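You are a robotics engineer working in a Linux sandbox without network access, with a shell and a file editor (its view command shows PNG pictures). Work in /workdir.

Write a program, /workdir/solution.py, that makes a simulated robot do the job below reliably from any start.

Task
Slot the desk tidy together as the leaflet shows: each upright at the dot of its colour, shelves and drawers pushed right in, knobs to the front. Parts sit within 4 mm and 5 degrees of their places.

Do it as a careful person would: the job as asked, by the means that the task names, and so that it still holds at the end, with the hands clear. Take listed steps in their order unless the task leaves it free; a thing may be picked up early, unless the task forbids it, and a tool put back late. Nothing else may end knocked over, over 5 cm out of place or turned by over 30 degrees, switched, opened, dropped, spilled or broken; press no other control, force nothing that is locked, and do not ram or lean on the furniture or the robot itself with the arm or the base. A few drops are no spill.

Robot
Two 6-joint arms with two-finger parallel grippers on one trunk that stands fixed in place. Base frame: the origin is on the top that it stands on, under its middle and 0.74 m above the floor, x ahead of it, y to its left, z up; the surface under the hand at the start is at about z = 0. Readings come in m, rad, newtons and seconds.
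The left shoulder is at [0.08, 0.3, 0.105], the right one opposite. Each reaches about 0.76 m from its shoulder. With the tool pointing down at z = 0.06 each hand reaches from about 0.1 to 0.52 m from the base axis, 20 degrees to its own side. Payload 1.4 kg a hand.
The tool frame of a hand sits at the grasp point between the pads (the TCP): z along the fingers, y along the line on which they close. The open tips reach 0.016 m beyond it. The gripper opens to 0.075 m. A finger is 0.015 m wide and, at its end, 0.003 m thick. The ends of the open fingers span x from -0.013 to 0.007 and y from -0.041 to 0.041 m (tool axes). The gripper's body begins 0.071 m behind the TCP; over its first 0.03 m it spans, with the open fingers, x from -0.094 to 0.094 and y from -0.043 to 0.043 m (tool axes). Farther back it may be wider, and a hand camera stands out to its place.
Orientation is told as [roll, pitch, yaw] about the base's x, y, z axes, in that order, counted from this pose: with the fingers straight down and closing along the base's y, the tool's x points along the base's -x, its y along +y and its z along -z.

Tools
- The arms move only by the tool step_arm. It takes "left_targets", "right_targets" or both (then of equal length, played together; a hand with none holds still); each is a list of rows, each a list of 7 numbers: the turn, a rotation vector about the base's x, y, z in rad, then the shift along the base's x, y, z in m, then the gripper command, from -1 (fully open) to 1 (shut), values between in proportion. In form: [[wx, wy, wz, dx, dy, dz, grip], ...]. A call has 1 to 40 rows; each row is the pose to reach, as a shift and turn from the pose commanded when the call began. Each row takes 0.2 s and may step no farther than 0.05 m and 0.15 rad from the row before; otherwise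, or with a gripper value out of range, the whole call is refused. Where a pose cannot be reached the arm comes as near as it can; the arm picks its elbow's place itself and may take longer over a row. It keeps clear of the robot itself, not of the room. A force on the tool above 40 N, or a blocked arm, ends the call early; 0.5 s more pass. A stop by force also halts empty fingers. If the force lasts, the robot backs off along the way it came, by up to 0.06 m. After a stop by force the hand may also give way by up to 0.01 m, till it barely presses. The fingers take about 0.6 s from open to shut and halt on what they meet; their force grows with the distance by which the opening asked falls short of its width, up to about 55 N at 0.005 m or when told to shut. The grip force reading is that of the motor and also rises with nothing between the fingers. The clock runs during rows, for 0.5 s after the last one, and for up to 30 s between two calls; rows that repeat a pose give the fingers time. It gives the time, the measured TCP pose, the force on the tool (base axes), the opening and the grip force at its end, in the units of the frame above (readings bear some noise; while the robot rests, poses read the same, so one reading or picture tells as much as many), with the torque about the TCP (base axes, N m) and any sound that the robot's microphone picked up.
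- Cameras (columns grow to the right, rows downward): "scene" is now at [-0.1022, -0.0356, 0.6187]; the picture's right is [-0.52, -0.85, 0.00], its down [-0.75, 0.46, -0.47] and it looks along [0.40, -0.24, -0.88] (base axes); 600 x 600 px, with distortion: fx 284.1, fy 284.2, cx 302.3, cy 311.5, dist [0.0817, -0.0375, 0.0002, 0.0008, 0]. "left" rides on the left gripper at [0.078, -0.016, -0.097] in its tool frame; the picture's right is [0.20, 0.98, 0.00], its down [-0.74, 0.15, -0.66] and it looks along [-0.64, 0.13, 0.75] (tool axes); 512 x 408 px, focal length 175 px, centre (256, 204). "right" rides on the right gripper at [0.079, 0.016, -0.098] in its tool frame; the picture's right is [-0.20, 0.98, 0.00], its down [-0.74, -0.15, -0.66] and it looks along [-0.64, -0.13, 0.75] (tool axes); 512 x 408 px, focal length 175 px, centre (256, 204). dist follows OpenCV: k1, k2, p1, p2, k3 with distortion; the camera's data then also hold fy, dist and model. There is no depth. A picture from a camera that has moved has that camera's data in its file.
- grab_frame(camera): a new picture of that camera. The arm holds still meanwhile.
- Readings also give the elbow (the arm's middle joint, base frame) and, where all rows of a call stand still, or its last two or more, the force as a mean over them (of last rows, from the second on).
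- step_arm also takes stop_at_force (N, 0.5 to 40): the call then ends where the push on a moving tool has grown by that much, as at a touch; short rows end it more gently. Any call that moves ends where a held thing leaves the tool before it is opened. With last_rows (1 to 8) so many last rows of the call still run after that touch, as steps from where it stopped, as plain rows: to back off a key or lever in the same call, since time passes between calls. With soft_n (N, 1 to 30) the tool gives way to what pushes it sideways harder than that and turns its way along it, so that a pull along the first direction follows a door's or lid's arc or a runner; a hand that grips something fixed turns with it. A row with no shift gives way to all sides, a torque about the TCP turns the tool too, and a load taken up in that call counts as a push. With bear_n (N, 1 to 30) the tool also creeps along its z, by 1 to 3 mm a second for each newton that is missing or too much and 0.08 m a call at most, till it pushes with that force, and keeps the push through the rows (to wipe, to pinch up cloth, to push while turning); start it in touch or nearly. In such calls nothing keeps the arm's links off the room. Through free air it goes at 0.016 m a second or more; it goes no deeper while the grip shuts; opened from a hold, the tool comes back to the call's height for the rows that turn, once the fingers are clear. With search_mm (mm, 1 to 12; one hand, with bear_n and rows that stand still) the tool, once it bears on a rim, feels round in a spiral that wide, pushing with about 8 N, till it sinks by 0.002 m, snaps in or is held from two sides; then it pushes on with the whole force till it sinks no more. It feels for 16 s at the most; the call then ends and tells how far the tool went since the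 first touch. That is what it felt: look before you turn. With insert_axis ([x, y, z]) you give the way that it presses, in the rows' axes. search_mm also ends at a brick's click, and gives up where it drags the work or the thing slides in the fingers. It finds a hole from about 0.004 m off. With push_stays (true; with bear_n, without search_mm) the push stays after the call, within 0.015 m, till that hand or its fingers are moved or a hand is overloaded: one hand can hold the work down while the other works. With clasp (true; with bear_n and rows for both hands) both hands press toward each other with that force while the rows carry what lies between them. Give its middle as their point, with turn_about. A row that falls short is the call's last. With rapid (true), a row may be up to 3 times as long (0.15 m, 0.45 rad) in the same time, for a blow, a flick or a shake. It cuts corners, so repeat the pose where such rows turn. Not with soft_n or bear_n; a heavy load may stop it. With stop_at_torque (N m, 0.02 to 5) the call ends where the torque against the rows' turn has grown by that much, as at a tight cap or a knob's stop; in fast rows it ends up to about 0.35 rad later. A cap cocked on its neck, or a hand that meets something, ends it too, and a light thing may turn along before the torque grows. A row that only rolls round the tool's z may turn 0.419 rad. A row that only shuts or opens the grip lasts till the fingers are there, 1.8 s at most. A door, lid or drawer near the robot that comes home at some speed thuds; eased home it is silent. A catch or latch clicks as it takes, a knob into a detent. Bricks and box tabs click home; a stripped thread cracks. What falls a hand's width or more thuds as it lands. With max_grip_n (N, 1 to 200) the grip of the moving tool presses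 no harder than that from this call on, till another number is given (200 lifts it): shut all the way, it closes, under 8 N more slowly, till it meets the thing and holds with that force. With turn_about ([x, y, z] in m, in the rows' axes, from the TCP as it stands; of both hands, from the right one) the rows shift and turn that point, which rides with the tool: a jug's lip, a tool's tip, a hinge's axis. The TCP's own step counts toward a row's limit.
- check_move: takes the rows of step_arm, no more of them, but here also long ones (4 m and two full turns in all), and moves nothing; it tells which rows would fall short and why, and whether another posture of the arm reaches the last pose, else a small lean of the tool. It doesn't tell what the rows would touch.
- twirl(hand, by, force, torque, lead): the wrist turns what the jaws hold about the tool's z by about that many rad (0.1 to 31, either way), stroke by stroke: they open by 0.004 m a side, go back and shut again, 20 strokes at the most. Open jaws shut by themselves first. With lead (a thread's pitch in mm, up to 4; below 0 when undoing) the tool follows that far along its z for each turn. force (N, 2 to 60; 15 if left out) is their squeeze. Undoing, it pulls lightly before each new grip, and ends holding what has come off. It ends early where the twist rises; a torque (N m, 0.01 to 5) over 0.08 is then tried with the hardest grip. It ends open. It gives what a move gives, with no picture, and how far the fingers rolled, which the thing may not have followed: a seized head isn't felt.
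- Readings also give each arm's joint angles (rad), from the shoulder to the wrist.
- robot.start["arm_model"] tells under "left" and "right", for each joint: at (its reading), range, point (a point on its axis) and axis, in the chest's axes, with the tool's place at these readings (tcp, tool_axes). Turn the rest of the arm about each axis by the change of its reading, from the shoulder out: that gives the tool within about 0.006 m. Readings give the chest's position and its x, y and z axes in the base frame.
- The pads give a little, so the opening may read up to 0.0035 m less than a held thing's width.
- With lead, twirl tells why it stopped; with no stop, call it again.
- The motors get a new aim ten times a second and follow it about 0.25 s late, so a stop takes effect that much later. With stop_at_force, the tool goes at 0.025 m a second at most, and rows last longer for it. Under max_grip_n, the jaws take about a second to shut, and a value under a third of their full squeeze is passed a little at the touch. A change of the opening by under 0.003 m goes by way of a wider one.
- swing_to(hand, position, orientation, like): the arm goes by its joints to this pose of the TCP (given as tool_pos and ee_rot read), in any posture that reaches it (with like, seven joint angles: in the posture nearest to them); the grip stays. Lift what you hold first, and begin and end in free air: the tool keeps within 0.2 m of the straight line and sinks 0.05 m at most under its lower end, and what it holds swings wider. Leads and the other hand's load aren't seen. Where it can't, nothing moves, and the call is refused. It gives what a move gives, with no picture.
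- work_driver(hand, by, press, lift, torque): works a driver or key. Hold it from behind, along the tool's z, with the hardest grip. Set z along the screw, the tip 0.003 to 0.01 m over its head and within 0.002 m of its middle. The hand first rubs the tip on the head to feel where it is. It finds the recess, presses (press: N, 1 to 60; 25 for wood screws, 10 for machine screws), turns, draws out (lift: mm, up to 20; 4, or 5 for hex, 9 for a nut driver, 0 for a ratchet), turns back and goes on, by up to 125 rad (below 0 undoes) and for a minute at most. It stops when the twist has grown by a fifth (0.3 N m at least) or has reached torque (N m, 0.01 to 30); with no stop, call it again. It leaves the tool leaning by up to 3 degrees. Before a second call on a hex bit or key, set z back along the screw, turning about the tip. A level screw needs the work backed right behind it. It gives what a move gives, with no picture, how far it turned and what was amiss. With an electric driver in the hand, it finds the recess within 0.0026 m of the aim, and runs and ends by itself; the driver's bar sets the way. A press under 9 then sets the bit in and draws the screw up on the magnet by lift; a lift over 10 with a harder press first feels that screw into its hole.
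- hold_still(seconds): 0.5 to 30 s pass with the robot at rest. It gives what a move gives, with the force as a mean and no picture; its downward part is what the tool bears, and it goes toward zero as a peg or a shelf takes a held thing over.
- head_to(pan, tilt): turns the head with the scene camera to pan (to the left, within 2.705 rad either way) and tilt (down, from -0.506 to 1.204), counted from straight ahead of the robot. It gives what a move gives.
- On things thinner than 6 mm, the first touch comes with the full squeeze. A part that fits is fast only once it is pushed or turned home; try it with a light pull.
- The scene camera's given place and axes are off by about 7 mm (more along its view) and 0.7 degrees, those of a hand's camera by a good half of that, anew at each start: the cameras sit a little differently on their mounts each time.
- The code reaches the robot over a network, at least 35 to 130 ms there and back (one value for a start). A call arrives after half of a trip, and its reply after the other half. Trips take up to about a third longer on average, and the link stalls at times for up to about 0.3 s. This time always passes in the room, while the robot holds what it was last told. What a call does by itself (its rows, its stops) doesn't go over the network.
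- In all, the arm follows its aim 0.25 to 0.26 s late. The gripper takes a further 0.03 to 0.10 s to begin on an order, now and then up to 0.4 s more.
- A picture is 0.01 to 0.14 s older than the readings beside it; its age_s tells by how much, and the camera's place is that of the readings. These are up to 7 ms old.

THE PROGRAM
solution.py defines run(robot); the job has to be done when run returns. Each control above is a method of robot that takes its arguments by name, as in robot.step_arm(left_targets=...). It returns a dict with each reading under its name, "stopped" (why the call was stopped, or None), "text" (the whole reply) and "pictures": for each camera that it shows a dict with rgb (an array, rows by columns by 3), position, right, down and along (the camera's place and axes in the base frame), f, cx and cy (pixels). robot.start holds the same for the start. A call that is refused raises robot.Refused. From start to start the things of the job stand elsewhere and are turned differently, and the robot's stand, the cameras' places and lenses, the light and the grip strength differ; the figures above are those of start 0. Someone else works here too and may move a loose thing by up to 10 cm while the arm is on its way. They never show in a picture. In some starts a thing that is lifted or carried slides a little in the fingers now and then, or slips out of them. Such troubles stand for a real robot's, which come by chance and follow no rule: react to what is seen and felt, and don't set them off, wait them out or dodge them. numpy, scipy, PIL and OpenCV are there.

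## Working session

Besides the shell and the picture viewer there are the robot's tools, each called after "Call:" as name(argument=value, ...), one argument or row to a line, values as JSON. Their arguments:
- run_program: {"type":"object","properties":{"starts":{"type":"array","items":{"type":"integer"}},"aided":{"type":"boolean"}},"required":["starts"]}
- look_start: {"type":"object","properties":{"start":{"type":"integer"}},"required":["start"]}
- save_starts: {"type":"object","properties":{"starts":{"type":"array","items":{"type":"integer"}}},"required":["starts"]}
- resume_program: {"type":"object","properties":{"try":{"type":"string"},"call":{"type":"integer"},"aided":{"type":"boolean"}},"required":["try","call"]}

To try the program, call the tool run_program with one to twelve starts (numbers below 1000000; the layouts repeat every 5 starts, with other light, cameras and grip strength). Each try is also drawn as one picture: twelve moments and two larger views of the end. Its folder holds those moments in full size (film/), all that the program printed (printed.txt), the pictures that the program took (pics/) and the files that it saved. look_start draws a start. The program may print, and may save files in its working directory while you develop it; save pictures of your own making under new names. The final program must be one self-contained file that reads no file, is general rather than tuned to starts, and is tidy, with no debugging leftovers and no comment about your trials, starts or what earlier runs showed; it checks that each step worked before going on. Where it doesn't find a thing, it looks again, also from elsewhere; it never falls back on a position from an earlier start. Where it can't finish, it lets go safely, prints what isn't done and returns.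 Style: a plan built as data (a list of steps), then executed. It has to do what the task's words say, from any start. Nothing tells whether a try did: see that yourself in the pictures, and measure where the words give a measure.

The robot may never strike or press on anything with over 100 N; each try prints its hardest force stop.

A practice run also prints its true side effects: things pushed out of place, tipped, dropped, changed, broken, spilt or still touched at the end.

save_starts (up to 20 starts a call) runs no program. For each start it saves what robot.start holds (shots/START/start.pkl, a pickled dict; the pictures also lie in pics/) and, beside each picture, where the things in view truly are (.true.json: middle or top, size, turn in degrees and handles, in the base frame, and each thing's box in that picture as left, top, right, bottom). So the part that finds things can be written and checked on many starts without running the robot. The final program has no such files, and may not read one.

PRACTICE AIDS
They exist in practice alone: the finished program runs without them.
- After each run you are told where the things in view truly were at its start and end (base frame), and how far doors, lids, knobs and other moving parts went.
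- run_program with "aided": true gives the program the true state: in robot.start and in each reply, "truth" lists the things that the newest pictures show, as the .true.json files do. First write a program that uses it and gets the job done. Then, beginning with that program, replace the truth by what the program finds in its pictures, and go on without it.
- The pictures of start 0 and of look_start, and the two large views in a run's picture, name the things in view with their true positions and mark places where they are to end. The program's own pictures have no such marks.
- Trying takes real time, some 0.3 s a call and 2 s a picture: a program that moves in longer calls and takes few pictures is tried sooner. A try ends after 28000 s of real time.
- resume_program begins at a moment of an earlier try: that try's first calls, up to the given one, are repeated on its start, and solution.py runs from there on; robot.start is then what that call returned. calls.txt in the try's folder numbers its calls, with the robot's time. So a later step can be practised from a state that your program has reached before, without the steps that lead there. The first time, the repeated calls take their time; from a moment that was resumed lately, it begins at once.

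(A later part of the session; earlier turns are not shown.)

Call:
run_program(
  starts=[2,3,4,6,0,7,8,9],
)

```text
start 2: the program ran to its end; ended at 302 s after 97 calls; force stops 0; side effects: none; picture: runs/025_start2/film.png
truly, at the start (base frame, m): desk tidy base middle [0.248, 0.089, 0.01], turned -84.0 degrees; red-dot upright middle [0.199, -0.124, 0.077], turned -88.0 degrees; yellow-dot upright middle [0.202, -0.2, 0.077], turned -88.0 degrees; green-dot upright middle [0.197, -0.086, 0.077], turned -88.0 degrees; blue-dot upright middle [0.2, -0.162, 0.077], turned -88.0 degrees; back board middle [0.452, 0.361, 0.065], turned -94.0 degrees; panda rail middle [0.416, 0.364, 0.039], turned -94.0 degrees; lemon panel middle [0.38, 0.366, 0.042], turned -94.0 degrees; small shelf board middle [0.232, 0.453, 0.017], turned -85.0 degrees; small shelf board middle [0.24, 0.366, 0.017], turned -85.0 degrees; small shelf board middle [0.248, 0.278, 0.017], turned -85.0 degrees; pink mini drawer middle [0.224, -0.276, 0.018], turned -92.0 degrees; green mini drawer middle [0.199, -0.367, 0.018], turned -89.0 degrees; purple mini drawer middle [0.362, -0.252, 0.018], turned -83.0 degrees; long board holder middle [0.416, 0.364, 0.01], turned -94.0 degrees; shelf rest middle [0.24, 0.366, 0.007], turned -85.0 degrees
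truly, at the end (base frame, m): desk tidy base middle [0.254, 0.089, 0.01], turned -84.0 degrees; red-dot upright middle [0.199, -0.124, 0.077], turned -88.0 degrees; yellow-dot upright middle [0.202, -0.2, 0.077], turned -88.0 degrees; green-dot upright middle [0.197, -0.086, 0.077], turned -88.0 degrees; blue-dot upright middle [0.2, -0.162, 0.077], turned -88.0 degrees; back board middle [0.452, 0.361, 0.065], turned -94.0 degrees; panda rail middle [0.416, 0.364, 0.039], turned -94.0 degrees; lemon panel middle [0.38, 0.366, 0.042], turned -94.0 degrees; small shelf board middle [0.232, 0.453, 0.017], turned -85.0 degrees; small shelf board middle [0.24, 0.366, 0.017], turned -85.0 degrees; small shelf board middle [0.248, 0.278, 0.017], turned -85.0 degrees; pink mini drawer middle [0.224, -0.276, 0.018], turned -92.0 degrees; green mini drawer middle [0.199, -0.367, 0.018], turned -89.0 degrees; purple mini drawer middle [0.362, -0.252, 0.018], turned -83.0 degrees
A 0 ok 48
Trying again to set the base down within reach: dropped.
Trying again to set the base down within reach: no hand can carry the base.
Trying again to set the base down within reach: no hand can carry the base.
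A 1 FAILED no hand can carry the base 302

start 3: the program ran to its end; ended at 2507 s after 1286 calls; force stops 0; side effects: none; picture: runs/025_start3/film.png
truly, at the start (base frame, m): desk tidy base middle [0.247, 0.114, 0.01], turned -91.0 degrees; red-dot upright middle [0.227, -0.102, 0.077], turned -73.0 degrees; yellow-dot upright middle [0.249, -0.175, 0.077], turned -73.0 degrees; green-dot upright middle [0.216, -0.065, 0.077], turned -73.0 degrees; blue-dot upright middle [0.238, -0.138, 0.077], turned -73.0 degrees; back board middle [0.457, 0.387, 0.065], turned -90.0 degrees; panda rail middle [0.421, 0.387, 0.039], turned -90.0 degrees; lemon panel middle [0.385, 0.387, 0.042], turned -90.0 degrees; small shelf board middle [0.203, 0.491, 0.017], turned -77.0 degrees; small shelf board middle [0.223, 0.405, 0.017], turned -77.0 degrees; small shelf board middle [0.244, 0.32, 0.017], turned -77.0 degrees; pink mini drawer middle [0.22, -0.269, 0.018], turned -87.0 degrees; green mini drawer middle [0.197, -0.368, 0.018], turned -118.0 degrees; purple mini drawer middle [0.405, -0.18, 0.018], turned -102.0 degrees; long board holder middle [0.421, 0.387, 0.01], turned -90.0 degrees; shelf rest middle [0.223, 0.405, 0.007], turned -77.0 degrees
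truly, at the end (base frame, m): desk tidy base middle [0.328, 0.159, 0.01], turned -37.0 degrees; red-dot upright middle [0.25, 0.216, 0.077], turned -37.0 degrees; yellow-dot upright middle [0.297, 0.179, 0.077], turned -38.0 degrees; green-dot upright middle [0.355, 0.135, 0.077], turned -38.0 degrees; blue-dot upright middle [0.403, 0.098, 0.077], turned -37.0 degrees; back board middle [0.356, 0.196, 0.065], turned -37.0 degrees; panda rail middle [0.344, 0.179, 0.154], turned -37.0 degrees; lemon panel middle [0.304, 0.128, 0.057], turned -37.0 degrees; small shelf board middle [0.274, 0.198, 0.061], turned -37.0 degrees; small shelf board middle [0.203, 0.49, 0.017], turned -76.0 degrees; small shelf board middle [0.38, 0.117, 0.061], turned -37.0 degrees; pink mini drawer middle [0.27, 0.194, 0.038], turned -37.0 degrees; green mini drawer middle [0.376, 0.113, 0.038], turned -37.0 degrees; purple mini drawer middle [0.376, 0.112, 0.082], turned -38.0 degrees
B 0 ok 47
B 1 ok 78
B 2 ok 146
B 3 ok 236
B 4 ok 316
B 5 ok 416
B 6 ok 485
Trying again to slot the panda rail over the uprights: dropped.
B 7 ok 792
Trying again to slide the lemon panel down the middle: dropped.
B 8 ok 1083
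Trying again to push in the left shelf: dropped.
B 9 ok 1249
Trying again to push in the lower right shelf: dropped.
B 10 ok 1465
Trying again to push in the upper right shelf: no hand can bring the shelf 1 to its place.
Trying again to push in the upper right shelf: no hand can bring the shelf 1 to its place.
Trying again to push in the upper right shelf: no hand can bring the shelf 1 to its place.
B 11 FAILED no hand can bring the shelf 1 to its place 1465
Trying again to push in the pink drawer: dropped.
B 12 ok 1689
Trying again to push in the mint drawer: dropped.
B 13 ok 1934
Trying again to push in the purple drawer: dropped.
Trying again to push in the purple drawer: the purple drawer does not go in.
B 14 ok 2506

start 4: the program crashed; ended at 1334 s after 634 calls; force stops 0; side effects: none; picture: runs/025_start4/film.png
truly, at the start (base frame, m): desk tidy base middle [0.259, 0.105, 0.01], turned -112.0 degrees; red-dot upright middle [0.136, -0.113, 0.077], turned -68.0 degrees; yellow-dot upright middle [0.164, -0.184, 0.077], turned -68.0 degrees; green-dot upright middle [0.122, -0.078, 0.077], turned -68.0 degrees; blue-dot upright middle [0.15, -0.148, 0.077], turned -68.0 degrees; back board middle [0.42, 0.413, 0.065], turned -75.0 degrees; panda rail middle [0.386, 0.404, 0.039], turned -75.0 degrees; lemon panel middle [0.351, 0.395, 0.042], turned -75.0 degrees; small shelf board middle [0.209, 0.471, 0.017], turned -101.0 degrees; small shelf board middle [0.192, 0.385, 0.017], turned -101.0 degrees; small shelf board middle [0.175, 0.298, 0.017], turned -101.0 degrees; pink mini drawer middle [0.237, -0.275, 0.018], turned -94.0 degrees; green mini drawer middle [0.254, -0.379, 0.018], turned -55.0 degrees; purple mini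 drawer middle [0.48, -0.176, 0.018], turned -73.0 degrees; long board holder middle [0.386, 0.404, 0.01], turned -75.0 degrees; desk tidy leaflet middle [0.61, 0.181, 0.133], turned -86.0 degrees
truly, at the end (base frame, m): desk tidy base middle [0.322, 0.077, 0.01], turned -75.0 degrees; red-dot upright middle [0.294, 0.169, 0.077], turned -75.0 degrees; yellow-dot upright middle [0.31, 0.111, 0.077], turned -75.0 degrees; green-dot upright middle [0.329, 0.041, 0.077], turned -75.0 degrees; blue-dot upright middle [0.344, -0.017, 0.077], turned -75.0 degrees; back board middle [0.368, 0.089, 0.065], turned -75.0 degrees; panda rail middle [0.346, 0.083, 0.154], turned 105.0 degrees; lemon panel middle [0.284, 0.066, 0.057], turned -75.0 degrees; small shelf board middle [0.27, 0.454, 0.02], turned -95.0 degrees; small shelf board middle [0.192, 0.385, 0.017], turned -101.0 degrees; small shelf board middle [0.304, 0.141, 0.061], turned -75.0 degrees; pink mini drawer middle [0.237, -0.275, 0.018], turned -94.0 degrees; green mini drawer middle [0.254, -0.379, 0.018], turned -55.0 degrees; purple mini drawer middle [0.48, -0.176, 0.018], turned -73.0 degrees
B 0 ok 50
B 1 ok 81
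B 2 ok 155
B 3 ok 255
B 4 ok 351
B 5 ok 474
B 6 ok 544
Trying again to slot the panda rail over the uprights: dropped.
B 7 ok 751
Trying again to slide the lemon panel down the middle: dropped.
B 8 ok 972
Trying again to push in the left shelf: dropped.
B 9 ok 1334
Traceback (most recent call last):
  File "solution.py", line 2987, in run
    debug('STEP', number, step.title, checkpoint(b, number))
                                      ~~~~~~~~~~^^^^^^^^^^^
  File "solution.py", line 2937, in checkpoint
    state = dict(number=number, t=NOW[0], things={k: (name(t.carrier), t.seat, t.place) for k, t in b.things.items()}, fitted={PLAN.index(s): p.name for s, p in b.fitted.items()}, doubt=b.doubt.matrix, head=(b.head.read, b.head.fix),
                                                      ~~~~^^^^^^^^^^^
  File "solution.py", line 2936, in <lambda>
    name = lambda c: None if c is None else getattr(c, 'name', None) or c.hand
                                                                        ^^^^^^
AttributeError: type object 'Ground' has no attribute 'hand'

start 6: the program ran to its end; ended at 428 s after 122 calls; force stops 0; side effects: none; picture: runs/025_start6/film.png
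truly, at the start (base frame, m): desk tidy base middle [0.297, 0.102, 0.01], turned -74.0 degrees; red-dot upright middle [0.307, -0.114, 0.077], turned -65.0 degrees; yellow-dot upright middle [0.34, -0.183, 0.077], turned -65.0 degrees; green-dot upright middle [0.292, -0.08, 0.077], turned -65.0 degrees; blue-dot upright middle [0.323, -0.149, 0.077], turned -65.0 degrees; back board middle [0.423, 0.403, 0.065], turned -89.0 degrees; panda rail middle [0.387, 0.402, 0.039], turned -89.0 degrees; lemon panel middle [0.351, 0.402, 0.042], turned -89.0 degrees; small shelf board middle [0.163, 0.462, 0.017], turned -69.0 degrees; small shelf board middle [0.194, 0.38, 0.017], turned -69.0 degrees; small shelf board middle [0.225, 0.297, 0.017], turned -69.0 degrees; pink mini drawer middle [0.205, -0.274, 0.018], turned -92.0 degrees; green mini drawer middle [0.276, -0.393, 0.018], turned -54.0 degrees; purple mini drawer middle [0.416, -0.303, 0.018], turned -103.0 degrees; long board holder middle [0.387, 0.402, 0.01], turned -89.0 degrees; short board holder middle [0.318, -0.13, 0.01], turned -65.0 degrees
truly, at the end (base frame, m): desk tidy base middle [0.298, 0.108, 0.01], turned -61.0 degrees; red-dot upright middle [0.307, -0.114, 0.077], turned -65.0 degrees; yellow-dot upright middle [0.34, -0.183, 0.077], turned -65.0 degrees; green-dot upright middle [0.292, -0.08, 0.077], turned -65.0 degrees; blue-dot upright middle [0.323, -0.149, 0.077], turned -65.0 degrees; back board middle [0.423, 0.403, 0.065], turned -89.0 degrees; panda rail middle [0.387, 0.402, 0.039], turned -89.0 degrees; lemon panel middle [0.351, 0.402, 0.042], turned -89.0 degrees; small shelf board middle [0.163, 0.462, 0.017], turned -69.0 degrees; small shelf board middle [0.194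, 0.38, 0.017], turned -69.0 degrees; small shelf board middle [0.225, 0.297, 0.017], turned -69.0 degrees; pink mini drawer middle [0.205, -0.274, 0.018], turned -92.0 degrees; green mini drawer middle [0.276, -0.393, 0.018], turned -54.0 degrees; purple mini drawer middle [0.416, -0.303, 0.018], turned -103.0 degrees
A 0 ok 101
Trying again to set the base down within reach: dropped.
Trying again to set the base down within reach: no hand can carry the base.
Trying again to set the base down within reach: no hand can carry the base.
A 1 FAILED no hand can carry the base 428

start 0: the program ran to its end; ended at 360 s after 119 calls; force stops 0; side effects: none; picture: runs/025_start0/film.png
truly, at the start (base frame, m): desk tidy base middle [0.257, -0.309, 0.01], turned -95.0 degrees; red-dot upright middle [0.324, -0.507, 0.077], turned -90.0 degrees; yellow-dot upright middle [0.324, -0.583, 0.077], turned -90.0 degrees; green-dot upright middle [0.324, -0.468, 0.077], turned -90.0 degrees; blue-dot upright middle [0.324, -0.545, 0.077], turned -90.0 degrees; back board middle [0.456, -0.064, 0.065], turned -93.0 degrees; panda rail middle [0.42, -0.063, 0.039], turned -93.0 degrees; lemon panel middle [0.384, -0.061, 0.042], turned -93.0 degrees; small shelf board middle [0.134, 0.071, 0.017], turned -65.0 degrees; small shelf board middle [0.171, -0.009, 0.017], turned -65.0 degrees; small shelf board middle [0.209, -0.088, 0.017], turned -65.0 degrees; pink mini drawer middle [0.18, -0.607, 0.018], turned -117.0 degrees; green mini drawer middle [0.194, -0.76, 0.018], turned -120.0 degrees; purple mini drawer middle [0.452, -0.693, 0.018], turned -85.0 degrees; short board holder middle [0.327, -0.526, 0.01], turned -90.0 degrees; long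 board holder middle [0.42, -0.063, 0.01], turned -93.0 degrees
truly, at the end (base frame, m): desk tidy base middle [0.251, -0.219, 0.02], turned -84.0 degrees; red-dot upright middle [0.324, -0.507, 0.077], turned -90.0 degrees; yellow-dot upright middle [0.324, -0.583, 0.077], turned -90.0 degrees; green-dot upright middle [0.324, -0.468, 0.077], turned -90.0 degrees; blue-dot upright middle [0.324, -0.545, 0.077], turned -90.0 degrees; back board middle [0.456, -0.064, 0.065], turned -93.0 degrees; panda rail middle [0.42, -0.063, 0.039], turned -93.0 degrees; lemon panel middle [0.384, -0.061, 0.042], turned -93.0 degrees; small shelf board middle [0.133, 0.071, 0.017], turned -65.0 degrees; small shelf board middle [0.171, -0.009, 0.017], turned -65.0 degrees; small shelf board middle [0.203, -0.086, 0.018], turned -62.0 degrees; pink mini drawer middle [0.18, -0.607, 0.018], turned -117.0 degrees; purple mini drawer middle [0.452, -0.693, 0.018], turned -85.0 degrees
A 0 ok 111
Trying again to set the base down within reach: dropped.
Trying again to set the base down within reach: no hand can carry the base.
Trying again to set the base down within reach: no hand can carry the base.
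A 1 FAILED no hand can carry the base 360

start 7: the program crashed; ended at 987 s after 441 calls; force stops 0; side effects: none; picture: runs/025_start7/film.png
truly, at the start (base frame, m): desk tidy base middle [0.248, 0.089, 0.01], turned -84.0 degrees; red-dot upright middle [0.199, -0.124, 0.077], turned -88.0 degrees; yellow-dot upright middle [0.202, -0.2, 0.077], turned -88.0 degrees; green-dot upright middle [0.197, -0.086, 0.077], turned -88.0 degrees; blue-dot upright middle [0.2, -0.162, 0.077], turned -88.0 degrees; back board middle [0.452, 0.361, 0.065], turned -94.0 degrees; panda rail middle [0.416, 0.364, 0.039], turned -94.0 degrees; lemon panel middle [0.38, 0.366, 0.042], turned -94.0 degrees; small shelf board middle [0.232, 0.453, 0.017], turned -85.0 degrees; small shelf board middle [0.24, 0.366, 0.017], turned -85.0 degrees; small shelf board middle [0.248, 0.278, 0.017], turned -85.0 degrees; pink mini drawer middle [0.224, -0.276, 0.018], turned -92.0 degrees; green mini drawer middle [0.199, -0.367, 0.018], turned -89.0 degrees; purple mini drawer middle [0.362, -0.252, 0.018], turned -83.0 degrees; long board holder middle [0.416, 0.364, 0.01], turned -94.0 degrees; shelf rest middle [0.24, 0.366, 0.007], turned -85.0 degrees
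truly, at the end (base frame, m): desk tidy base middle [0.334, 0.105, 0.01], turned -67.0 degrees; red-dot upright middle [0.294, 0.193, 0.077], turned -67.0 degrees; yellow-dot upright middle [0.317, 0.138, 0.077], turned -67.0 degrees; green-dot upright middle [0.345, 0.07, 0.077], turned -67.0 degrees; blue-dot upright middle [0.369, 0.015, 0.077], turned -67.0 degrees; back board middle [0.376, 0.123, 0.065], turned -67.0 degrees; panda rail middle [0.357, 0.115, 0.154], turned 113.0 degrees; lemon panel middle [0.56, 0.202, 0.006], turned 124.0 degrees; small shelf board middle [0.232, 0.453, 0.017], turned -85.0 degrees; small shelf board middle [0.24, 0.366, 0.017], turned -85.0 degrees; small shelf board middle [0.248, 0.278, 0.017], turned -85.0 degrees; pink mini drawer middle [0.224, -0.276, 0.018], turned -92.0 degrees; green mini drawer middle [0.199, -0.367, 0.018], turned -89.0 degrees; purple mini drawer middle [0.362, -0.252, 0.018], turned -83.0 degrees
B 0 ok 49
B 1 ok 79
B 2 ok 147
B 3 ok 226
B 4 ok 325
B 5 ok 415
B 6 ok 501
Trying again to slot the panda rail over the uprights: dropped.
B 7 ok 678
Trying again to slide the lemon panel down the middle: dropped.
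Trying again to slide the lemon panel down the middle: no hand can bring the lemon panel to its place.
Trying again to slide the lemon panel down the middle: no hand can bring the lemon panel to its place.
B 8 FAILED no hand can bring the lemon panel to its place 987
Traceback (most recent call last):
  File "solution.py", line 2987, in run
    debug('STEP', number, step.title, checkpoint(b, number))
                                      ~~~~~~~~~~^^^^^^^^^^^
  File "solution.py", line 2937, in checkpoint
    state = dict(number=number, t=NOW[0], things={k: (name(t.carrier), t.seat, t.place) for k, t in b.things.items()}, fitted={PLAN.index(s): p.name for s, p in b.fitted.items()}, doubt=b.doubt.matrix, head=(b.head.read, b.head.fix),
                                                      ~~~~^^^^^^^^^^^
  File "solution.py", line 2936, in <lambda>
    name = lambda c: None if c is None else getattr(c, 'name', None) or c.hand
                                                                        ^^^^^^
AttributeError: type object 'Ground' has no attribute 'hand'

start 8: the program crashed; ended at 899 s after 400 calls; force stops 0; side effects: none; picture: runs/025_start8/film.png
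truly, at the start (base frame, m): desk tidy base middle [0.247, 0.114, 0.01], turned -91.0 degrees; red-dot upright middle [0.227, -0.102, 0.077], turned -73.0 degrees; yellow-dot upright middle [0.249, -0.175, 0.077], turned -73.0 degrees; green-dot upright middle [0.216, -0.065, 0.077], turned -73.0 degrees; blue-dot upright middle [0.238, -0.138, 0.077], turned -73.0 degrees; back board middle [0.457, 0.387, 0.065], turned -90.0 degrees; panda rail middle [0.421, 0.387, 0.039], turned -90.0 degrees; lemon panel middle [0.385, 0.387, 0.042], turned -90.0 degrees; small shelf board middle [0.203, 0.491, 0.017], turned -77.0 degrees; small shelf board middle [0.223, 0.405, 0.017], turned -77.0 degrees; small shelf board middle [0.244, 0.32, 0.017], turned -77.0 degrees; pink mini drawer middle [0.22, -0.269, 0.018], turned -87.0 degrees; green mini drawer middle [0.197, -0.368, 0.018], turned -118.0 degrees; purple mini drawer middle [0.405, -0.18, 0.018], turned -102.0 degrees; long board holder middle [0.421, 0.387, 0.01], turned -90.0 degrees; shelf rest middle [0.223, 0.405, 0.007], turned -77.0 degrees
truly, at the end (base frame, m): desk tidy base middle [0.327, 0.155, 0.01], turned -36.0 degrees; red-dot upright middle [0.248, 0.21, 0.077], turned -36.0 degrees; yellow-dot upright middle [0.292, 0.171, 0.081], turned -36.0 degrees; green-dot upright middle [0.353, 0.128, 0.079], turned -36.0 degrees; blue-dot upright middle [0.403, 0.095, 0.077], turned -36.0 degrees; back board middle [0.356, 0.194, 0.065], turned -36.0 degrees; panda rail middle [0.357, 0.183, 0.127], turned -35.0 degrees; lemon panel middle [0.385, 0.387, 0.042], turned -90.0 degrees; small shelf board middle [0.203, 0.491, 0.017], turned -77.0 degrees; small shelf board middle [0.223, 0.405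, 0.017], turned -77.0 degrees; small shelf board middle [0.244, 0.32, 0.017], turned -77.0 degrees; pink mini drawer middle [0.22, -0.269, 0.018], turned -87.0 degrees; green mini drawer middle [0.197, -0.368, 0.018], turned -118.0 degrees; purple mini drawer middle [0.405, -0.18, 0.018], turned -102.0 degrees
B 0 ok 48
B 1 ok 80
B 2 ok 148
B 3 ok 238
B 4 ok 322
B 5 ok 407
B 6 ok 482
Trying again to slot the panda rail over the uprights: dropped.
Trying again to slot the panda rail over the uprights: the panda rail is not between the fingers.
Trying again to slot the panda rail over the uprights: the panda rail is not to be found.
B 7 FAILED the panda rail is not to be found 883
Traceback (most recent call last):
  File "solution.py", line 2987, in run
    debug('STEP', number, step.title, checkpoint(b, number))
                                      ~~~~~~~~~~^^^^^^^^^^^
  File "solution.py", line 2937, in checkpoint
    state = dict(number=number, t=NOW[0], things={k: (name(t.carrier), t.seat, t.place) for k, t in b.things.items()}, fitted={PLAN.index(s): p.name for s, p in b.fitted.items()}, doubt=b.doubt.matrix, head=(b.head.read, b.head.fix),
                                                      ~~~~^^^^^^^^^^^
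  File "solution.py", line 2936, in <lambda>
    name = lambda c: None if c is None else getattr(c, 'name', None) or c.hand
                                                                        ^^^^^^
AttributeError: type object 'Ground' has no attribute 'hand'

start 9: the program crashed; ended at 1158 s after 515 calls; force stops 0; side effects: none; picture: runs/025_start9/film.png
truly, at the start (base frame, m): desk tidy base middle [0.259, 0.105, 0.01], turned -112.0 degrees; red-dot upright middle [0.136, -0.113, 0.077], turned -68.0 degrees; yellow-dot upright middle [0.164, -0.184, 0.077], turned -68.0 degrees; green-dot upright middle [0.122, -0.078, 0.077], turned -68.0 degrees; blue-dot upright middle [0.15, -0.148, 0.077], turned -68.0 degrees; back board middle [0.42, 0.413, 0.065], turned -75.0 degrees; panda rail middle [0.386, 0.404, 0.039], turned -75.0 degrees; lemon panel middle [0.351, 0.395, 0.042], turned -75.0 degrees; small shelf board middle [0.209, 0.471, 0.017], turned -101.0 degrees; small shelf board middle [0.192, 0.385, 0.017], turned -101.0 degrees; small shelf board middle [0.175, 0.298, 0.017], turned -101.0 degrees; pink mini drawer middle [0.237, -0.275, 0.018], turned -94.0 degrees; green mini drawer middle [0.254, -0.379, 0.018], turned -55.0 degrees; purple mini drawer middle [0.48, -0.176, 0.018], turned -73.0 degrees; long board holder middle [0.386, 0.404, 0.01], turned -75.0 degrees; desk tidy leaflet middle [0.61, 0.181, 0.133], turned -86.0 degrees
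truly, at the end (base frame, m): desk tidy base middle [0.366, -0.028, 0.01], turned -90.0 degrees; red-dot upright middle [0.363, 0.068, 0.077], turned -90.0 degrees; yellow-dot upright middle [0.363, 0.008, 0.077], turned -90.0 degrees; green-dot upright middle [0.363, -0.065, 0.077], turned -90.0 degrees; blue-dot upright middle [0.363, -0.125, 0.077], turned -90.0 degrees; back board middle [0.412, -0.028, 0.065], turned -90.0 degrees; panda rail middle [0.391, -0.028, 0.154], turned 90.0 degrees; lemon panel middle [0.415, 0.382, 0.023], turned -76.0 degrees; small shelf board middle [0.209, 0.471, 0.017], turned -101.0 degrees; small shelf board middle [0.192, 0.385, 0.017], turned -101.0 degrees; small shelf board middle [0.175, 0.298, 0.017], turned -101.0 degrees; pink mini drawer middle [0.237, -0.275, 0.018], turned -94.0 degrees; green mini drawer middle [0.254, -0.379, 0.018], turned -55.0 degrees; purple mini drawer middle [0.48, -0.176, 0.018], turned -73.0 degrees
B 0 ok 50
B 1 ok 88
B 2 ok 182
B 3 ok 301
B 4 ok 421
B 5 ok 496
B 6 ok 641
Trying again to slot the panda rail over the uprights: dropped.
B 7 ok 1006
Trying again to slide the lemon panel down the middle: dropped.
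Trying again to slide the lemon panel down the middle: no hand can bring the lemon panel to its place.
Trying again to slide the lemon panel down the middle: no hand can bring the lemon panel to its place.
B 8 FAILED no hand can bring the lemon panel to its place 1157
Traceback (most recent call last):
  File "solution.py", line 2987, in run
    debug('STEP', number, step.title, checkpoint(b, number))
                                      ~~~~~~~~~~^^^^^^^^^^^
  File "solution.py", line 2937, in checkpoint
    state = dict(number=number, t=NOW[0], things={k: (name(t.carrier), t.seat, t.place) for k, t in b.things.items()}, fitted={PLAN.index(s): p.name for s, p in b.fitted.items()}, doubt=b.doubt.matrix, head=(b.head.read, b.head.fix),
                                                      ~~~~^^^^^^^^^^^
  File "solution.py", line 2936, in <lambda>
    name = lambda c: None if c is None else getattr(c, 'name', None) or c.hand
                                                                        ^^^^^^
AttributeError: type object 'Ground' has no attribute 'hand'
```

```bash
cd /workdir; cat dev/prelude.py; grep -vE "settle|offsets|learn|zones|candidate" runs/025_start2/debug.txt | awk '/STEP 1/,0' | cut -c1-190 | head -70
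```

```text
import pickle, sys
np.set_printoptions(precision=2, suppress=True, linewidth=170)
LOG = []
def tw(T):
    t = pose_twist(T); return np.round(np.r_[t[:3] / MM, t[3:] / DEG], 2)
NOW = [0]
DEBUG = open('debug.txt', 'w', buffering=1) if __name__ != '__main__' and 'STUB' not in globals() else None
np.set_printoptions(legacy='1.25')
def debug(*a): print(f'{NOW[0]:6.1f}', *a, file=DEBUG)
NAMES = {}
def keep(tag, view, bodies, others, fit=None):
    if not hasattr(view, 'kept'): view.kept = cv2.imencode('.jpg', view.rgb.round().astype(np.uint8), [cv2.IMWRITE_JPEG_QUALITY, 96])[1]
    LOG.append(dict(tag=tag, t=NOW[0], rgb=view.kept, focal=view.focal, centre=view.centre, dist=view.dist, read=view.read, pose=view.pose.copy(), blind=np.packbits(view.blind),
        bodies=[(NAMES.get(id(s)), p) for s, p in bodies], others=[(NAMES.get(id(s)), p) for s, p in others], motion=None if fit is None else fit.motion, quality=None if fit is None else fit.quality))
TRACE = []
def trace(a):
    r = a.reply; h = a.hand; NOW[0] = r['t']
    if r['stopped'] or 'reach' in r['text'] or 'sound' in r['text'] or 'heard' in r['text']: debug('NOTE', r['stopped'], [l for l in r['text'].split('\n') if not l.startswith(('left_', 'right_', 'chest', 'head', 't:'))])
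    TRACE.append(dict(hand=h, t=r['t'], aim=a.aim.copy(), reading=a.joints.copy(), way=a.way.copy(), force=a.force.copy(), torque=np.array(r[h + '_torque']), q=np.array(r[h + '_joint angles']), pos=np.array(r[h+'_tool_pos']), text=r['text'][-300:]))
def which_layout(robot):
    L = robot.start.get('truth', [dict(name='desk tidy base', centre=(0.247, 0.114))])
    while isinstance(L, dict): L = L.get('things') or L.get('scene') or sum((v if isinstance(v, list) else [] for v in L.values()), [])
    c = [t['centre'] for t in L if t['name'] == 'desk tidy base'][0]
    return int(np.argmin([np.hypot(c[0] - x, c[1] - y) for x, y, _ in LAYOUTS['base']]))
def save_log():
    pickle.dump(TRACE, open('trace.pkl', 'wb'))
    pickle.dump(LOG, open('log.pkl', 'wb'))
TRUE = {'desk tidy base': 'base', 'long board holder': 'long holder', 'short board holder': 'short holder', 'desk tidy leaflet': 'leaflet',
        'pink mini drawer': 'pink drawer', 'green mini drawer': 'mint drawer', 'purple mini drawer': 'purple drawer'}
LAYOUTS = {'base': [(0.257,-0.309,-95),(0.297,0.102,-74),(0.248,0.089,-84),(0.247,0.114,-91),(0.259,0.105,-112)],
 'long holder': [(0.42,-0.063,-93),(0.387,0.402,-89),(0.416,0.364,-94),(0.421,0.387,-90),(0.386,0.404,-75)],
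 'short holder': [(0.327,-0.526,-90),(0.318,-0.13,-65),(0.2,-0.143,-88),(0.235,-0.119,-73),(0.146,-0.13,-68)],
 'shelf rest': [(0.171,-0.009,-65),(0.194,0.38,-69),(0.24,0.366,-85),(0.223,0.405,-77),(0.192,0.385,-101)],
 'pink drawer': [(0.18,-0.607,-117),(0.205,-0.274,-92),(0.224,-0.276,-92),(0.22,-0.269,-87),(0.237,-0.275,-94)],
 'mint drawer': [(0.194,-0.76,-120),(0.276,-0.393,-54),(0.199,-0.367,-89),(0.197,-0.368,-118),(0.254,-0.379,-55)],
 'purple drawer': [(0.452,-0.693,-85),(0.416,-0.303,-103),(0.362,-0.252,-83),(0.405,-0.18,-102),(0.48,-0.176,-73)]}
def set_layout(b, n):
    T = b.things
    NAMES.update({id(t.shape): k for k, t in T.items()})
    for k, v in LAYOUTS.items():
        T[k].put(None, on_table(v[n][0], v[n][1], v[n][2] * DEG) @ shift(y=0.006 * ('drawer' in k)))
    for c, x in (('green', -57), ('red', -19), ('blue', 19), ('yellow', 57)): T[c + ' upright'].put(T['short holder'], shift(x * MM))
_kit = unpacked_kit
def unpacked_kit():
    things = _kit(); NAMES.update({id(t.shape): k for k, t in things.items()}); return things

def checkpoint(b, number):
    if 'STUB' in globals(): return ''
    name = lambda c: None if c is None else getattr(c, 'name', None) or c.hand
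    state = dict(number=number, t=NOW[0], things={k: (name(t.carrier), t.seat, t.place) for k, t in b.things.items()}, fitted={PLAN.index(s): p.name for s, p in b.fitted.items()}, doubt=b.doubt.matrix, head=(b.head.read, b.head.fix),
                 arms=[{k: v for k, v in vars(a).items() if k not in ('robot', 'link', 'told', 'reply')} for a in b.arms], links=[vars(a.link) for a in b.arms])
    pickle.dump(state, open(f'state{number}.pkl', 'wb')); return ''
def restore(b, state):
    owners = {**b.things, **{a.hand: a for a in b.arms}, None: None}
    for k, (c, seat, place) in state['things'].items(): t = b.things[k]; t.carrier, t.seat, t.place = owners[c], seat, place
    b.fitted = {PLAN[k]: b.things[p] for k, p in state['fitted'].items()}
    b.doubt.matrix = state['doubt']; b.head.read, b.head.fix = state['head']
    for a, v, l in zip(b.arms, state['arms'], state['links']): vars(a).update(v); vars(a.link).update(l)
  48.5 STEP 1 set the base down within reach 
  48.5 base pose [370.    94.35  -0.     0.     0.   -90.  ] 0.032 [0.13 0.12 0.19 0.22 0.23 0.1  0.13 0.21 0.21 0.21 0.08 0.16 0.24]
  48.5 hold stand the back board in the base back board left 0 14
  48.5 hold stand the red upright at its dot red upright left 4 14
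  48.5 hold stand the yellow upright at its dot yellow upright right 3 14
  48.5 hold stand the green upright at its dot green upright right 2 14
  48.5 hold stand the blue upright at its dot blue upright right 2 14
  48.5 hold slot the panda rail over the uprights panda rail left 6 14
  48.5 hold slide the lemon panel down the middle lemon panel left 12 34
  48.5 push left [ 0.3   0.17 -0.94] [-0.81 -0.47 -0.34]
  48.5 hold push in the left shelf shelf 1 left 0 58
  48.5 push left [ 0.    0.77 -0.64] [-0.   -0.64 -0.77]
  48.5 hold push in the lower right shelf shelf 3 left 1 42
  48.5 stopover shelf 3 left [375.7  329.08  20.    -0.    -0.   -93.59]
  48.5 hold push in the lower right shelf shelf 3 left 0 58
  48.5 push left [ 0.    0.87 -0.5 ] [-0.   -0.5  -0.87]
  48.5 hold push in the upper right shelf shelf 2 left 0 72
  48.5 stopover shelf 2 left [228.85 460.89  14.     0.     0.   -84.45]
  48.5 hold push in the upper right shelf shelf 2 left 0 72
  48.5 push left [ 0.    0.87 -0.5 ] [-0.   -0.5  -0.87]
  48.5 hold push in the pink drawer pink drawer left 0 40
  48.5 stopover pink drawer right [ 330.   -145.65    0.     -0.     -0.   -135.  ]
  48.5 hold push in the pink drawer pink drawer left 0 40
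  48.5 push right [-0.43  0.75 -0.5 ] [ 0.25 -0.43 -0.87]
  48.5 hold push in the mint drawer mint drawer right 0 40
  48.5 stopover mint drawer right [ 250.   -305.65    0.     -0.     -0.   -135.  ]
  48.5 hold push in the mint drawer mint drawer left 0 40
  48.5 push right [ 0.    0.87 -0.5 ] [-0.   -0.5  -0.87]
  48.5 hold push in the purple drawer purple drawer right 0 56
  48.5 push left [ 0.    0.87 -0.5 ] [-0.   -0.5  -0.87]
  48.5 carry left 0.25 [370.    94.35  -0.     0.     0.   -90.  ]
  54.7 travel left 0.025 2 0.18 [0.72 0.15 1.88 1.11 1.55 0.87]
  58.2 find left base 0.93 699 [0.17 0.69 0.18 0.12 0.56 0.19]
  60.0 find left base 0.93 679 [ 0.35  0.66 -0.36  0.22  0.13 -0.01]
  64.1 gripped base [ 0.8   0.28  1.1  -0.23  0.05 -0.41] 0.0633
  67.0   held base 0.84 730 [-0.38  0.07 -0.17  0.19  0.12  0.27]
  67.0   held base 0.84 730 [-0.38  0.07 -0.17  0.19  0.12  0.27]
  67.0 travel left 0.025 2 0.29 [0.52 0.56 1.4  1.18 1.56 0.57]
  68.6 DROP 0.01 [250.3   93.19  51.29  -8.08 179.08   0.46]
  72.6 TROUBLE dropped
  76.1 travel left 0.025 2 0.77 [-0.3  -0.87  1.9  -0.5   1.57  0.  ]
  84.7 find head shelf rest 0.78 333 [-0.59 -0.66 -0.36 -0.06  0.02 -0.08]
  84.7 find head long holder 0.81 415 [ 0.24  0.18  0.05  0.02 -0.03  0.03]
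  84.7 find head short holder 0.7 675 [-0.13 -1.38  0.55 -0.01  0.06 -0.07]
  84.7 find head pink drawer 0.82 125 [ 0.1   0.22  0.2   0.02 -0.01 -0.07]
  84.7 find head mint drawer 0.91 70 [ 0.11  0.03  0.05  0.   -0.01 -0.08]
  84.7 find head purple drawer 0.82 115 [ 0.47  0.56  0.15  0.01 -0.01 -0.12]
  84.7 travel left 0.025 2 0.81 [0.82 0.05 1.44 1.39 1.56 0.04]
  93.1 travel left 0.025 2 0.18 [ 0.69 -0.25  1.62  1.31  1.33 -0.38]
  95.9 travel left 0.025 2 0.18 [ 0.94 -0.25  1.62  1.31  1.79  0.46]
  98.7    lie 1.45 [0.93 0.92 0.93 0.92] 0.21 [253.38  92.05  10.4    0.61  -1.18 -84.6 ]
  98.7    lie 1.45 [0.93 0.92 0.93 0.92] 0.21 [253.38  92.05  10.4    0.62  -1.18 -84.6 ]
  98.7    lie 1.61 [0.96 0.95 0.96 0.95] 0.91 [ 253.33   92.09   10.54 -132.64  120.73   -2.16]
  98.7    lie 1.44 [0.96 0.95 0.96 0.95] 0.34 [253.35  92.12  10.41 120.2  132.03   1.1 ]
  98.7    lie 1.07 [0.69 0.69 0.69 0.69] 0.02 [253.38  92.08  10.25  -1.56  -0.87  95.38]
  98.7    lie 1.07 [0.69 0.69 0.69 0.69] 0.02 [253.38  92.08  10.25  -1.56  -0.88  95.38]
  98.7    lie 1.44 [0.96 0.95 0.96 0.95] 0.34 [253.35  92.12  10.41 120.2  132.03   1.09]
  98.7    lie 1.61 [0.96 0.95 0.96 0.95] 0.91 [ 253.33   92.08   10.54 -132.64  120.73   -2.15]
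  98.7    lie 1.45 [0.93 0.92 0.93 0.92] 0.21 [253.38  92.05  10.4    0.62  -1.18 -84.6 ]
  98.7    lie 1.07 [0.69 0.69 0.69 0.69] 0.02 [253.38  92.08  10.25  -1.56  -0.87  95.38]
  98.7    lie 1.44 [0.96 0.95 0.96 0.95] 0.34 [253.35  92.12  10.41 120.2  132.02   1.1 ]
  98.7    lie 1.6 [0.96 0.95 0.96 0.95] 0.91 [ 253.33   92.09   10.54 -132.64  120.73   -2.16]
  98.7    lie 1.48 [0.92 0.93 0.92 0.93] 0.24 [255.17  91.8   11.    -0.17  -0.59 -84.41]
  98.7    lie 1.07 [0.69 0.69 0.69 0.69] 0.02 [253.38  92.08  10.25  -1.56  -0.87  95.38]
  98.7    lie 1.44 [0.96 0.95 0.96 0.95] 0.34 [253.35  92.11  10.42 120.2  132.03   1.09]
  98.7    lie 1.6 [0.96 0.95 0.96 0.95] 0.91 [ 253.33   92.09   10.54 -132.64  120.74   -2.16]
  98.7    lie 1.45 [0.93 0.92 0.93 0.92] 0.21 [253.38  92.05  10.4    0.62  -1.18 -84.6 ]
  98.7    lie 1.6 [0.96 0.95 0.96 0.95] 0.91 [ 253.34   92.09   10.53 -132.64  120.73   -2.16]
  98.7    lie 1.45 [0.93 0.92 0.93 0.92] 0.21 [253.38  92.05  10.39   0.62  -1.18 -84.6 ]
  98.7    lie 1.07 [0.69 0.69 0.69 0.69] 0.02 [253.38  92.08  10.25  -1.56  -0.87  95.38]
```

```bash
cd /workdir; cat dev/lib.py dev/d2.py; sed -n '/^class Shape/,/^def cast/p' src/b_shape.py; grep -n "inner_points" -A8 src/b_shape.py | head -30
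```

```text
import glob,pickle,sys,time
for f in sorted(glob.glob('/workdir/src/[a-y]_*.py')): exec(compile(open(f).read(),f,'exec'))
np.set_printoptions(precision=3,suppress=True,linewidth=170)
def load(run): return pickle.load(open(glob.glob(f'/workdir/runs/{run}*/log.pkl')[0],'rb'))
def draw(view,bodies,others=(),s=3,box=None,rot=True,pad=15,gain=1.0):
    o=Outline(view,bodies,others,2)
    im=np.clip(view.rgb[...,::-1]*gain,0,255).astype(np.uint8)
    if box is None:
        box=[0,0,*view.size] if not o.count else [*np.maximum(o.pixels.min(0)-pad,0).astype(int),*np.minimum(o.pixels.max(0)+pad,view.size).astype(int)]
    c=cv2.resize(im[box[1]:box[3],box[0]:box[2]],None,fx=s,fy=s,interpolation=cv2.INTER_CUBIC)
    if o.count:
        m,_=o.support(np.zeros(o.count),0.8)
        for p,k in zip(o.pixels,m):
            q=((p-box[:2]+0.5)*s-0.5)*8
            cv2.circle(c,(int(q[0]),int(q[1])),8,(0,255,0) if k>0.4 else (0,0,255),-1,cv2.LINE_AA,3)
    return c[::-1,::-1].copy() if rot else c
def show(ims,cols=2,out='/workdir/v/a.png',maxw=1600):
    h=max(i.shape[0] for i in ims); w=max(i.shape[1] for i in ims)
    ims=[cv2.copyMakeBorder(i,0,h-i.shape[0],0,w-i.shape[1],0) for i in ims]
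    while len(ims)%cols: ims.append(np.zeros_like(ims[0]))
    im=np.vstack([np.hstack(ims[i:i+cols]) for i in range(0,len(ims),cols)])
    k=min(1,maxw/im.shape[1],maxw/im.shape[0])
    if k<1: im=cv2.resize(im,None,fx=k,fy=k,interpolation=cv2.INTER_AREA)
    cv2.imwrite(out,im)
def tw(T): t=pose_twist(T); return np.round(np.r_[t[:3]/MM,t[3:]/DEG],2)
exec(open('/workdir/dev/prelude.py').read())
class FakeRobot: start=pickle.load(open('/workdir/shots/3/start.pkl','rb'))
_b=None
def shapes():
    global _b
    if _b is None: _b={k:t.shape for k,t in Bench(FakeRobot).things.items()}
    return _b
def entry(e):
    v=View.__new__(View); v.rgb=(e['rgb'] if e['rgb'].ndim==3 else cv2.imdecode(e['rgb'],1)).astype(np.float32)
    for k in ('focal','centre','dist','read','pose'): setattr(v,k,e[k].copy())
    v.size=np.array(v.rgb.shape[1::-1]); v.blind=np.unpackbits(e['blind']).reshape(v.rgb.shape[:2]).astype(bool)
    S=shapes()
    return v,[(S[n],p) for n,p in e["bodies"] if n in S],[(S[n],p) for n,p in e["others"] if n in S]
import json
def picture(path):
    p=json.load(open(path[:-4]+'.json')); p['rgb']=cv2.imread(path)[...,::-1].copy(); return p
def bench(n):
    b=Bench(FakeRobot); set_layout(b,n); return b
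from lib import *
import lib, os
if __name__=='__main__':
  ims=[]
  for run in sys.argv[1:]:
    run,*only=run.split('@')
    L=[e for e in load(run) if e['tag'].startswith('drop')]; extra=[]
    for k in range(0,len(L),4):
        E=[entry(e) for e in L[k:k+4]]; views=[e[0] for e in E]; shape,pose=E[0][1][0]; others=[o for o in E[0][2] if o[1][2,3]>-0.1]+extra
        t=time.time(); c=apply(pose,shape.middle)[:2]
        lib.debug=print if only and only[0] in L[k]['tag'] else lambda *a:None
        lumps=[apply(p,s.hull.corners) for s,p in others if s.paint!=PAINT_INDEX["pine"]]+[leaflet_zone(y,y+.1).corners for y in np.arange(-1,1,.1) if shape.paint==0]
        q,p=likely_lie(views,shape,others,lumps,np.clip(c+[[-0.2],[0.2]],*TABLE))
        print(run,L[k]['tag'],round(time.time()-t,1),'s',round(q,2),tw(p@shift(*shape.middle)),'low',round(apply(p,shape.hull.corners)[:,2].min()/MM,1))
        v=max(views[:3],key=lambda v:Outline(v,[(shape,p)],others,2).count)
        im=draw(v,[(shape,p)],others,s=3,rot=False,pad=25); kk=300/max(im.shape[:2]); im=cv2.resize(im,None,fx=kk,fy=kk,interpolation=cv2.INTER_AREA); cv2.putText(im,run[2:3]+run[9:]+L[k]['tag'][4:]+' %.2f'%q,(5,15),0,.5,(0,255,255)); ims.append(im)
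        if q>0.6: extra.append((shape,p))
  show(ims,6,maxw=1800,out=os.environ.get('OUT','/workdir/v/a.png'))
class Shape:
    """Prisms and thin painted marks on them, with points strung along all their real edges."""

    SPACING = 2.5 * MM

    def __init__(self, solids, marks=()):
        self.solids, self.prisms = list(solids), list(solids) + list(marks)
        points, tangents = self.string(edge for solid in self.solids for edge in solid.edges())
        real = self.is_crease(points, tangents)
        points, tangents = points[real], tangents[real]
        for mark in marks:
            level = (mark.low + mark.high) / 2
            rim = self.string(zip(mark.lift(mark.corner, level), mark.lift(mark.corner + mark.side, level)))
            points, tangents = np.r_[points, rim[0]], np.r_[tangents, rim[1]]
        unique = np.sort(np.unique(np.round(points / (0.6 * MM)), axis=0, return_index=True)[1])
        self.points, self.tangents = points[unique], tangents[unique]
        self.hull = Hull(np.concatenate([solid.lift(solid.corner, level) for solid in self.solids
                                         for level in (solid.low, solid.high)]))
        self.bounds, self.middle = self.hull.bounds, self.hull.bounds.mean(0)
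        self.paint = self.solids[0].paint

    def string(self, edges):
        points, tangents = [], []
        for first, last in edges:
            length = norm(last - first)
            count = max(1, round(length / self.SPACING))
            points.append(first + np.outer((np.arange(count) + 0.5) / count, last - first))
            tangents.append(np.tile((last - first) / length, (count, 1)))
        return np.concatenate(points), np.concatenate(tangents)

    def contains(self, points):
        return np.any([solid.contains(points) for solid in self.solids], axis=0)

    def flips(self, pose):
        """A pose, and those in which the shape is turned over in the same place."""
        return [pose @ shift(*self.middle) @ spin(*np.pi * axis) @ shift(*-self.middle) for axis in (0 * X, X, Y, Z)]

    def is_crease(self, points, tangents):
        first = cross(tangents, np.array([0.36, 0.48, 0.8]))
        first /= norm(first)[:, None]
        second = cross(tangents, first)
        filled = sum(self.contains(points + 0.1 * MM * (np.cos(angle) * first + np.sin(angle) * second))
                     .astype(int) for angle in (np.arange(12) + 0.3) * np.pi / 6)
        return (filled > 0) & (filled < 12) & (filled != 6)


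class Wires(Shape):
    """Bare lines (mm) that hide nothing."""

    def __init__(self, lines):
        lines = [np.array(line, float) * MM for line in lines]
        self.points, self.tangents = self.string(edge for line in lines for edge in zip(line, line[1:]))
        self.prisms, self.bounds = [], np.zeros((2, 3))


def cast(bodies, eye, rays):
65:    def inner_points(self):
66-        return self.lift(0.6 * self.corner + 0.4 * self.corner.mean(0), (self.low + self.high) / 2)
67-
68-    def edges(self):
69-        for level in (self.low, self.high):
70-            yield from zip(self.lift(self.corner, level), self.lift(self.corner + self.side, level))
71-        sharp = self.corner[np.sum(self.outward * np.roll(self.outward, 1, axis=0), axis=1) < 0.8]
72-        yield from zip(self.lift(sharp, self.low), self.lift(sharp, self.high))
73-
```

```bash
cd /workdir; grep -vE "settle|offsets|learn|zones|candidate|   lie|find |  > |travel" runs/025_start3/debug.txt | awk '/STEP 9/,/STEP 12/' | cut -c1-190 | grep -vE "  held|  refit|bearing" | head -60
```

```text
1082.8 STEP 9 push in the left shelf 
1082.8 hold push in the left shelf shelf 1 left 1 42
1099.0 gripped shelf 1 [-0.76 -0.83 -0.24  0.33 -0.04 -0.06] 0.0557
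1101.8 DROP 0 [156.58 485.23  47.96 -19.14 164.79   5.3 ]
1106.9 TROUBLE dropped
1122.8 hold push in the left shelf shelf 1 left 1 42
1138.8 gripped shelf 1 [-0.48 -0.06  0.54  0.15  0.22  0.06] 0.0557
1154.3 == tuck shelf 1 0 [-1  1  1]
1184.3 seen shelf 1 believed -47.6 [(0.88, -47.0), (0.88, -47.5), (0.54, -45.1), (0.48, -53.9)]
1184.3 push right [ 0.    0.77 -0.64] [-0.   -0.64 -0.77]
1230.0 pushed shelf 1 -47.0 -3.6 [ 0.5 -0.3  1. ]
1238.3 seen shelf 1 believed -2.7 [(0.86, -1.4), (0.86, -0.4), (0.41, -6.7), (0.4, -54.4)]
1248.6 STEP 10 push in the lower right shelf 
1248.6 hold push in the lower right shelf shelf 2 left 1 42
1248.6 stopover shelf 2 left [202.39 490.14  14.     0.     0.   -76.41]
1265.6 gripped shelf 2 [-0.06 -0.8   0.43 -0.11  0.15  0.01] 0.0557
1271.0 DROP 0.21 [ 242.14  500.83   50.41   19.06 -163.69    2.19]
1275.4 TROUBLE dropped
1284.1 locate shelf rest 0.69 [245.23 318.86  -1.8    0.26   0.06 -76.89]
1284.1 PLACED shelf rest [245.23 318.86  -1.8    0.26   0.06 -76.89] [222.27 405.03   0.     0.     0.   -76.42]
1292.5 hold push in the lower right shelf shelf 2 left 1 42
1292.5 stopover shelf 2 left [389.27 342.08  20.    -0.    -0.   -90.24]
1309.2 gripped shelf 2 [1.34 0.19 0.14 0.1  0.22 0.04] 0.0554
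1326.0 hold push in the lower right shelf shelf 2 left 1 42
1338.8 gripped shelf 2 [ 0.71 -0.15 -0.67 -0.05 -0.18  0.  ] 0.0557
1353.8 == tuck shelf 2 0 [1 1 1]
1406.3 seen shelf 2 believed -49.0 [(0.93, -48.7), (0.92, -48.1), (0.39, -45.0), (0.36, -52.9)]
1406.3 push right [ 0.    0.77 -0.64] [-0.   -0.64 -0.77]
1434.1 pushed shelf 2 -48.7 0.9 [-2.3 -2.7  0.1]
1455.8 seen shelf 2 believed 0.0 [(0.83, 2.0), (0.54, -3.5), (0.44, -8.2), (0.32, -49.0)]
1465.4 STEP 11 push in the upper right shelf 
1465.4 TROUBLE no hand can bring the shelf 1 to its place
1465.4 TROUBLE no hand can bring the shelf 1 to its place
1465.4 TROUBLE no hand can bring the shelf 1 to its place
1465.4 FAILED no hand can bring the shelf 1 to its place
1465.4 STEP 12 push in the pink drawer 
```

```bash
cd /workdir; for f in runs/0{1[0-9],2[0-2]}_start*/debug.txt; do if grep -q "not between\|left the tool\|leaves" $f; then echo "== $f"; grep -E "not between|NOTE|gripped" $f | grep -B2 -A1 -E "not between|left the|slip" | cut -c1-260 | head -8; fi; done 2>/dev/null | head -80; ls runs | sed 's/_start.*//' | uniq -c | tr '\n' ' '
```

```text
== runs/018_start20/debug.txt
  95.5 NOTE None ["right hand out of reach, approached as far as the arm can: row 1 (row 1: the arm would meet the robot's body; short by 0.01 m and 0.017 rad)", "right joints allow a turn about the tool's z of: [2.094, 0.0]"]
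  97.0 gripped base [11.51  0.12 27.46 -0.09 -0.7  -0.26] 0.0
  97.0 TROUBLE the base is not between the fingers
 125.1 NOTE None ["right hand out of reach, approached as far as the arm can: row 3 (row 3: the arm would meet the robot's body; short by 0.01 m and 0.017 rad)", "right joints allow a turn about the tool's z of: [2.094, 0.0]"]
--
 129.2 NOTE None ["right hand out of reach, approached as far as the arm can: row 1 (row 1: the arm would meet the robot's body; short by 0.011 m and 0.017 rad)", "right joints allow a turn about the tool's z of: [2.094, 0.0]"]
 130.8 gripped base [13.32  0.8  32.75 -0.38 -0.29  0.38] 0.0
 130.8 TROUBLE the base is not between the fingers
== runs/020_start28/debug.txt
 637.2 gripped lemon panel [-1.16 -0.06 -1.54 -0.18  0.05 -0.05] 0.0055
 715.6 gripped shelf 1 [-1.13  0.24  0.47  0.16 -0.05  0.09] 0.0557
 718.4 NOTE stopped in row 3 (left hand): the held thing left the tool; the commanded pose is now the measured one ["left joints allow a turn about the tool's z of: [1.222, -3.142]", 'stopped in row 3 (left hand): the held thing left the tool; the commanded po
 750.5 gripped shelf 1 [-0.06 -0.85  0.78  0.36 -0.2   0.69] 0.0559
== runs/020_start55/debug.txt
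1444.1 gripped mint drawer [ 0.84  0.96 -0.79 -0.13  0.24  0.01] 0.0481
1663.4 gripped purple drawer [ 1.17  0.27  0.65 -0.28  0.32  0.24] 0.0481
1670.6 NOTE stopped in row 12 (right hand): the held thing left the tool; the commanded pose is now the measured one ["right joints allow a turn about the tool's z of: [2.793, -1.222]", 'stopped in row 12 (right hand): the held thing left the tool; the command
== runs/021_start43/debug.txt
  64.1 gripped base [ 0.98 -1.21 -0.45 -0.14  0.08  0.04] 0.0632
  70.0 NOTE stopped in row 8 (left hand): the held thing left the tool; the commanded pose is now the measured one ["left joints allow a turn about the tool's z of: [2.967, -1.222]", 'stopped in row 8 (left hand): the held thing left the tool; the commanded po
 153.3 gripped base [ 0.8   0.25  0.15  0.14 -0.09  0.15] 0.0632
--
 751.5 gripped lemon panel [ 1.44  0.31  0.95  0.03  0.14 -0.42] 0.0056
 831.5 gripped shelf 1 [-1.26  0.22  1.41  0.24 -0.03  0.3 ] 0.0556
 839.4 NOTE stopped in row 14 (left hand): the held thing left the tool; the commanded pose is now the measured one ["left joints allow a turn about the tool's z of: [1.571, -2.793]", 'stopped in row 14 (left hand): the held thing left the tool; the commanded 
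 932.5 gripped shelf 3 [ 0.26  0.21  0.11 -0.15 -0.04 -0.19] 0.0554
      1 003       1 004       1 005       1 006       1 007       1 008       1 009       1 010       1 011       1 012       2 013       5 014       5 015       8 016       5 018       9 019       9 020       7 021       7 022       5 023       5 024       8 025 
```

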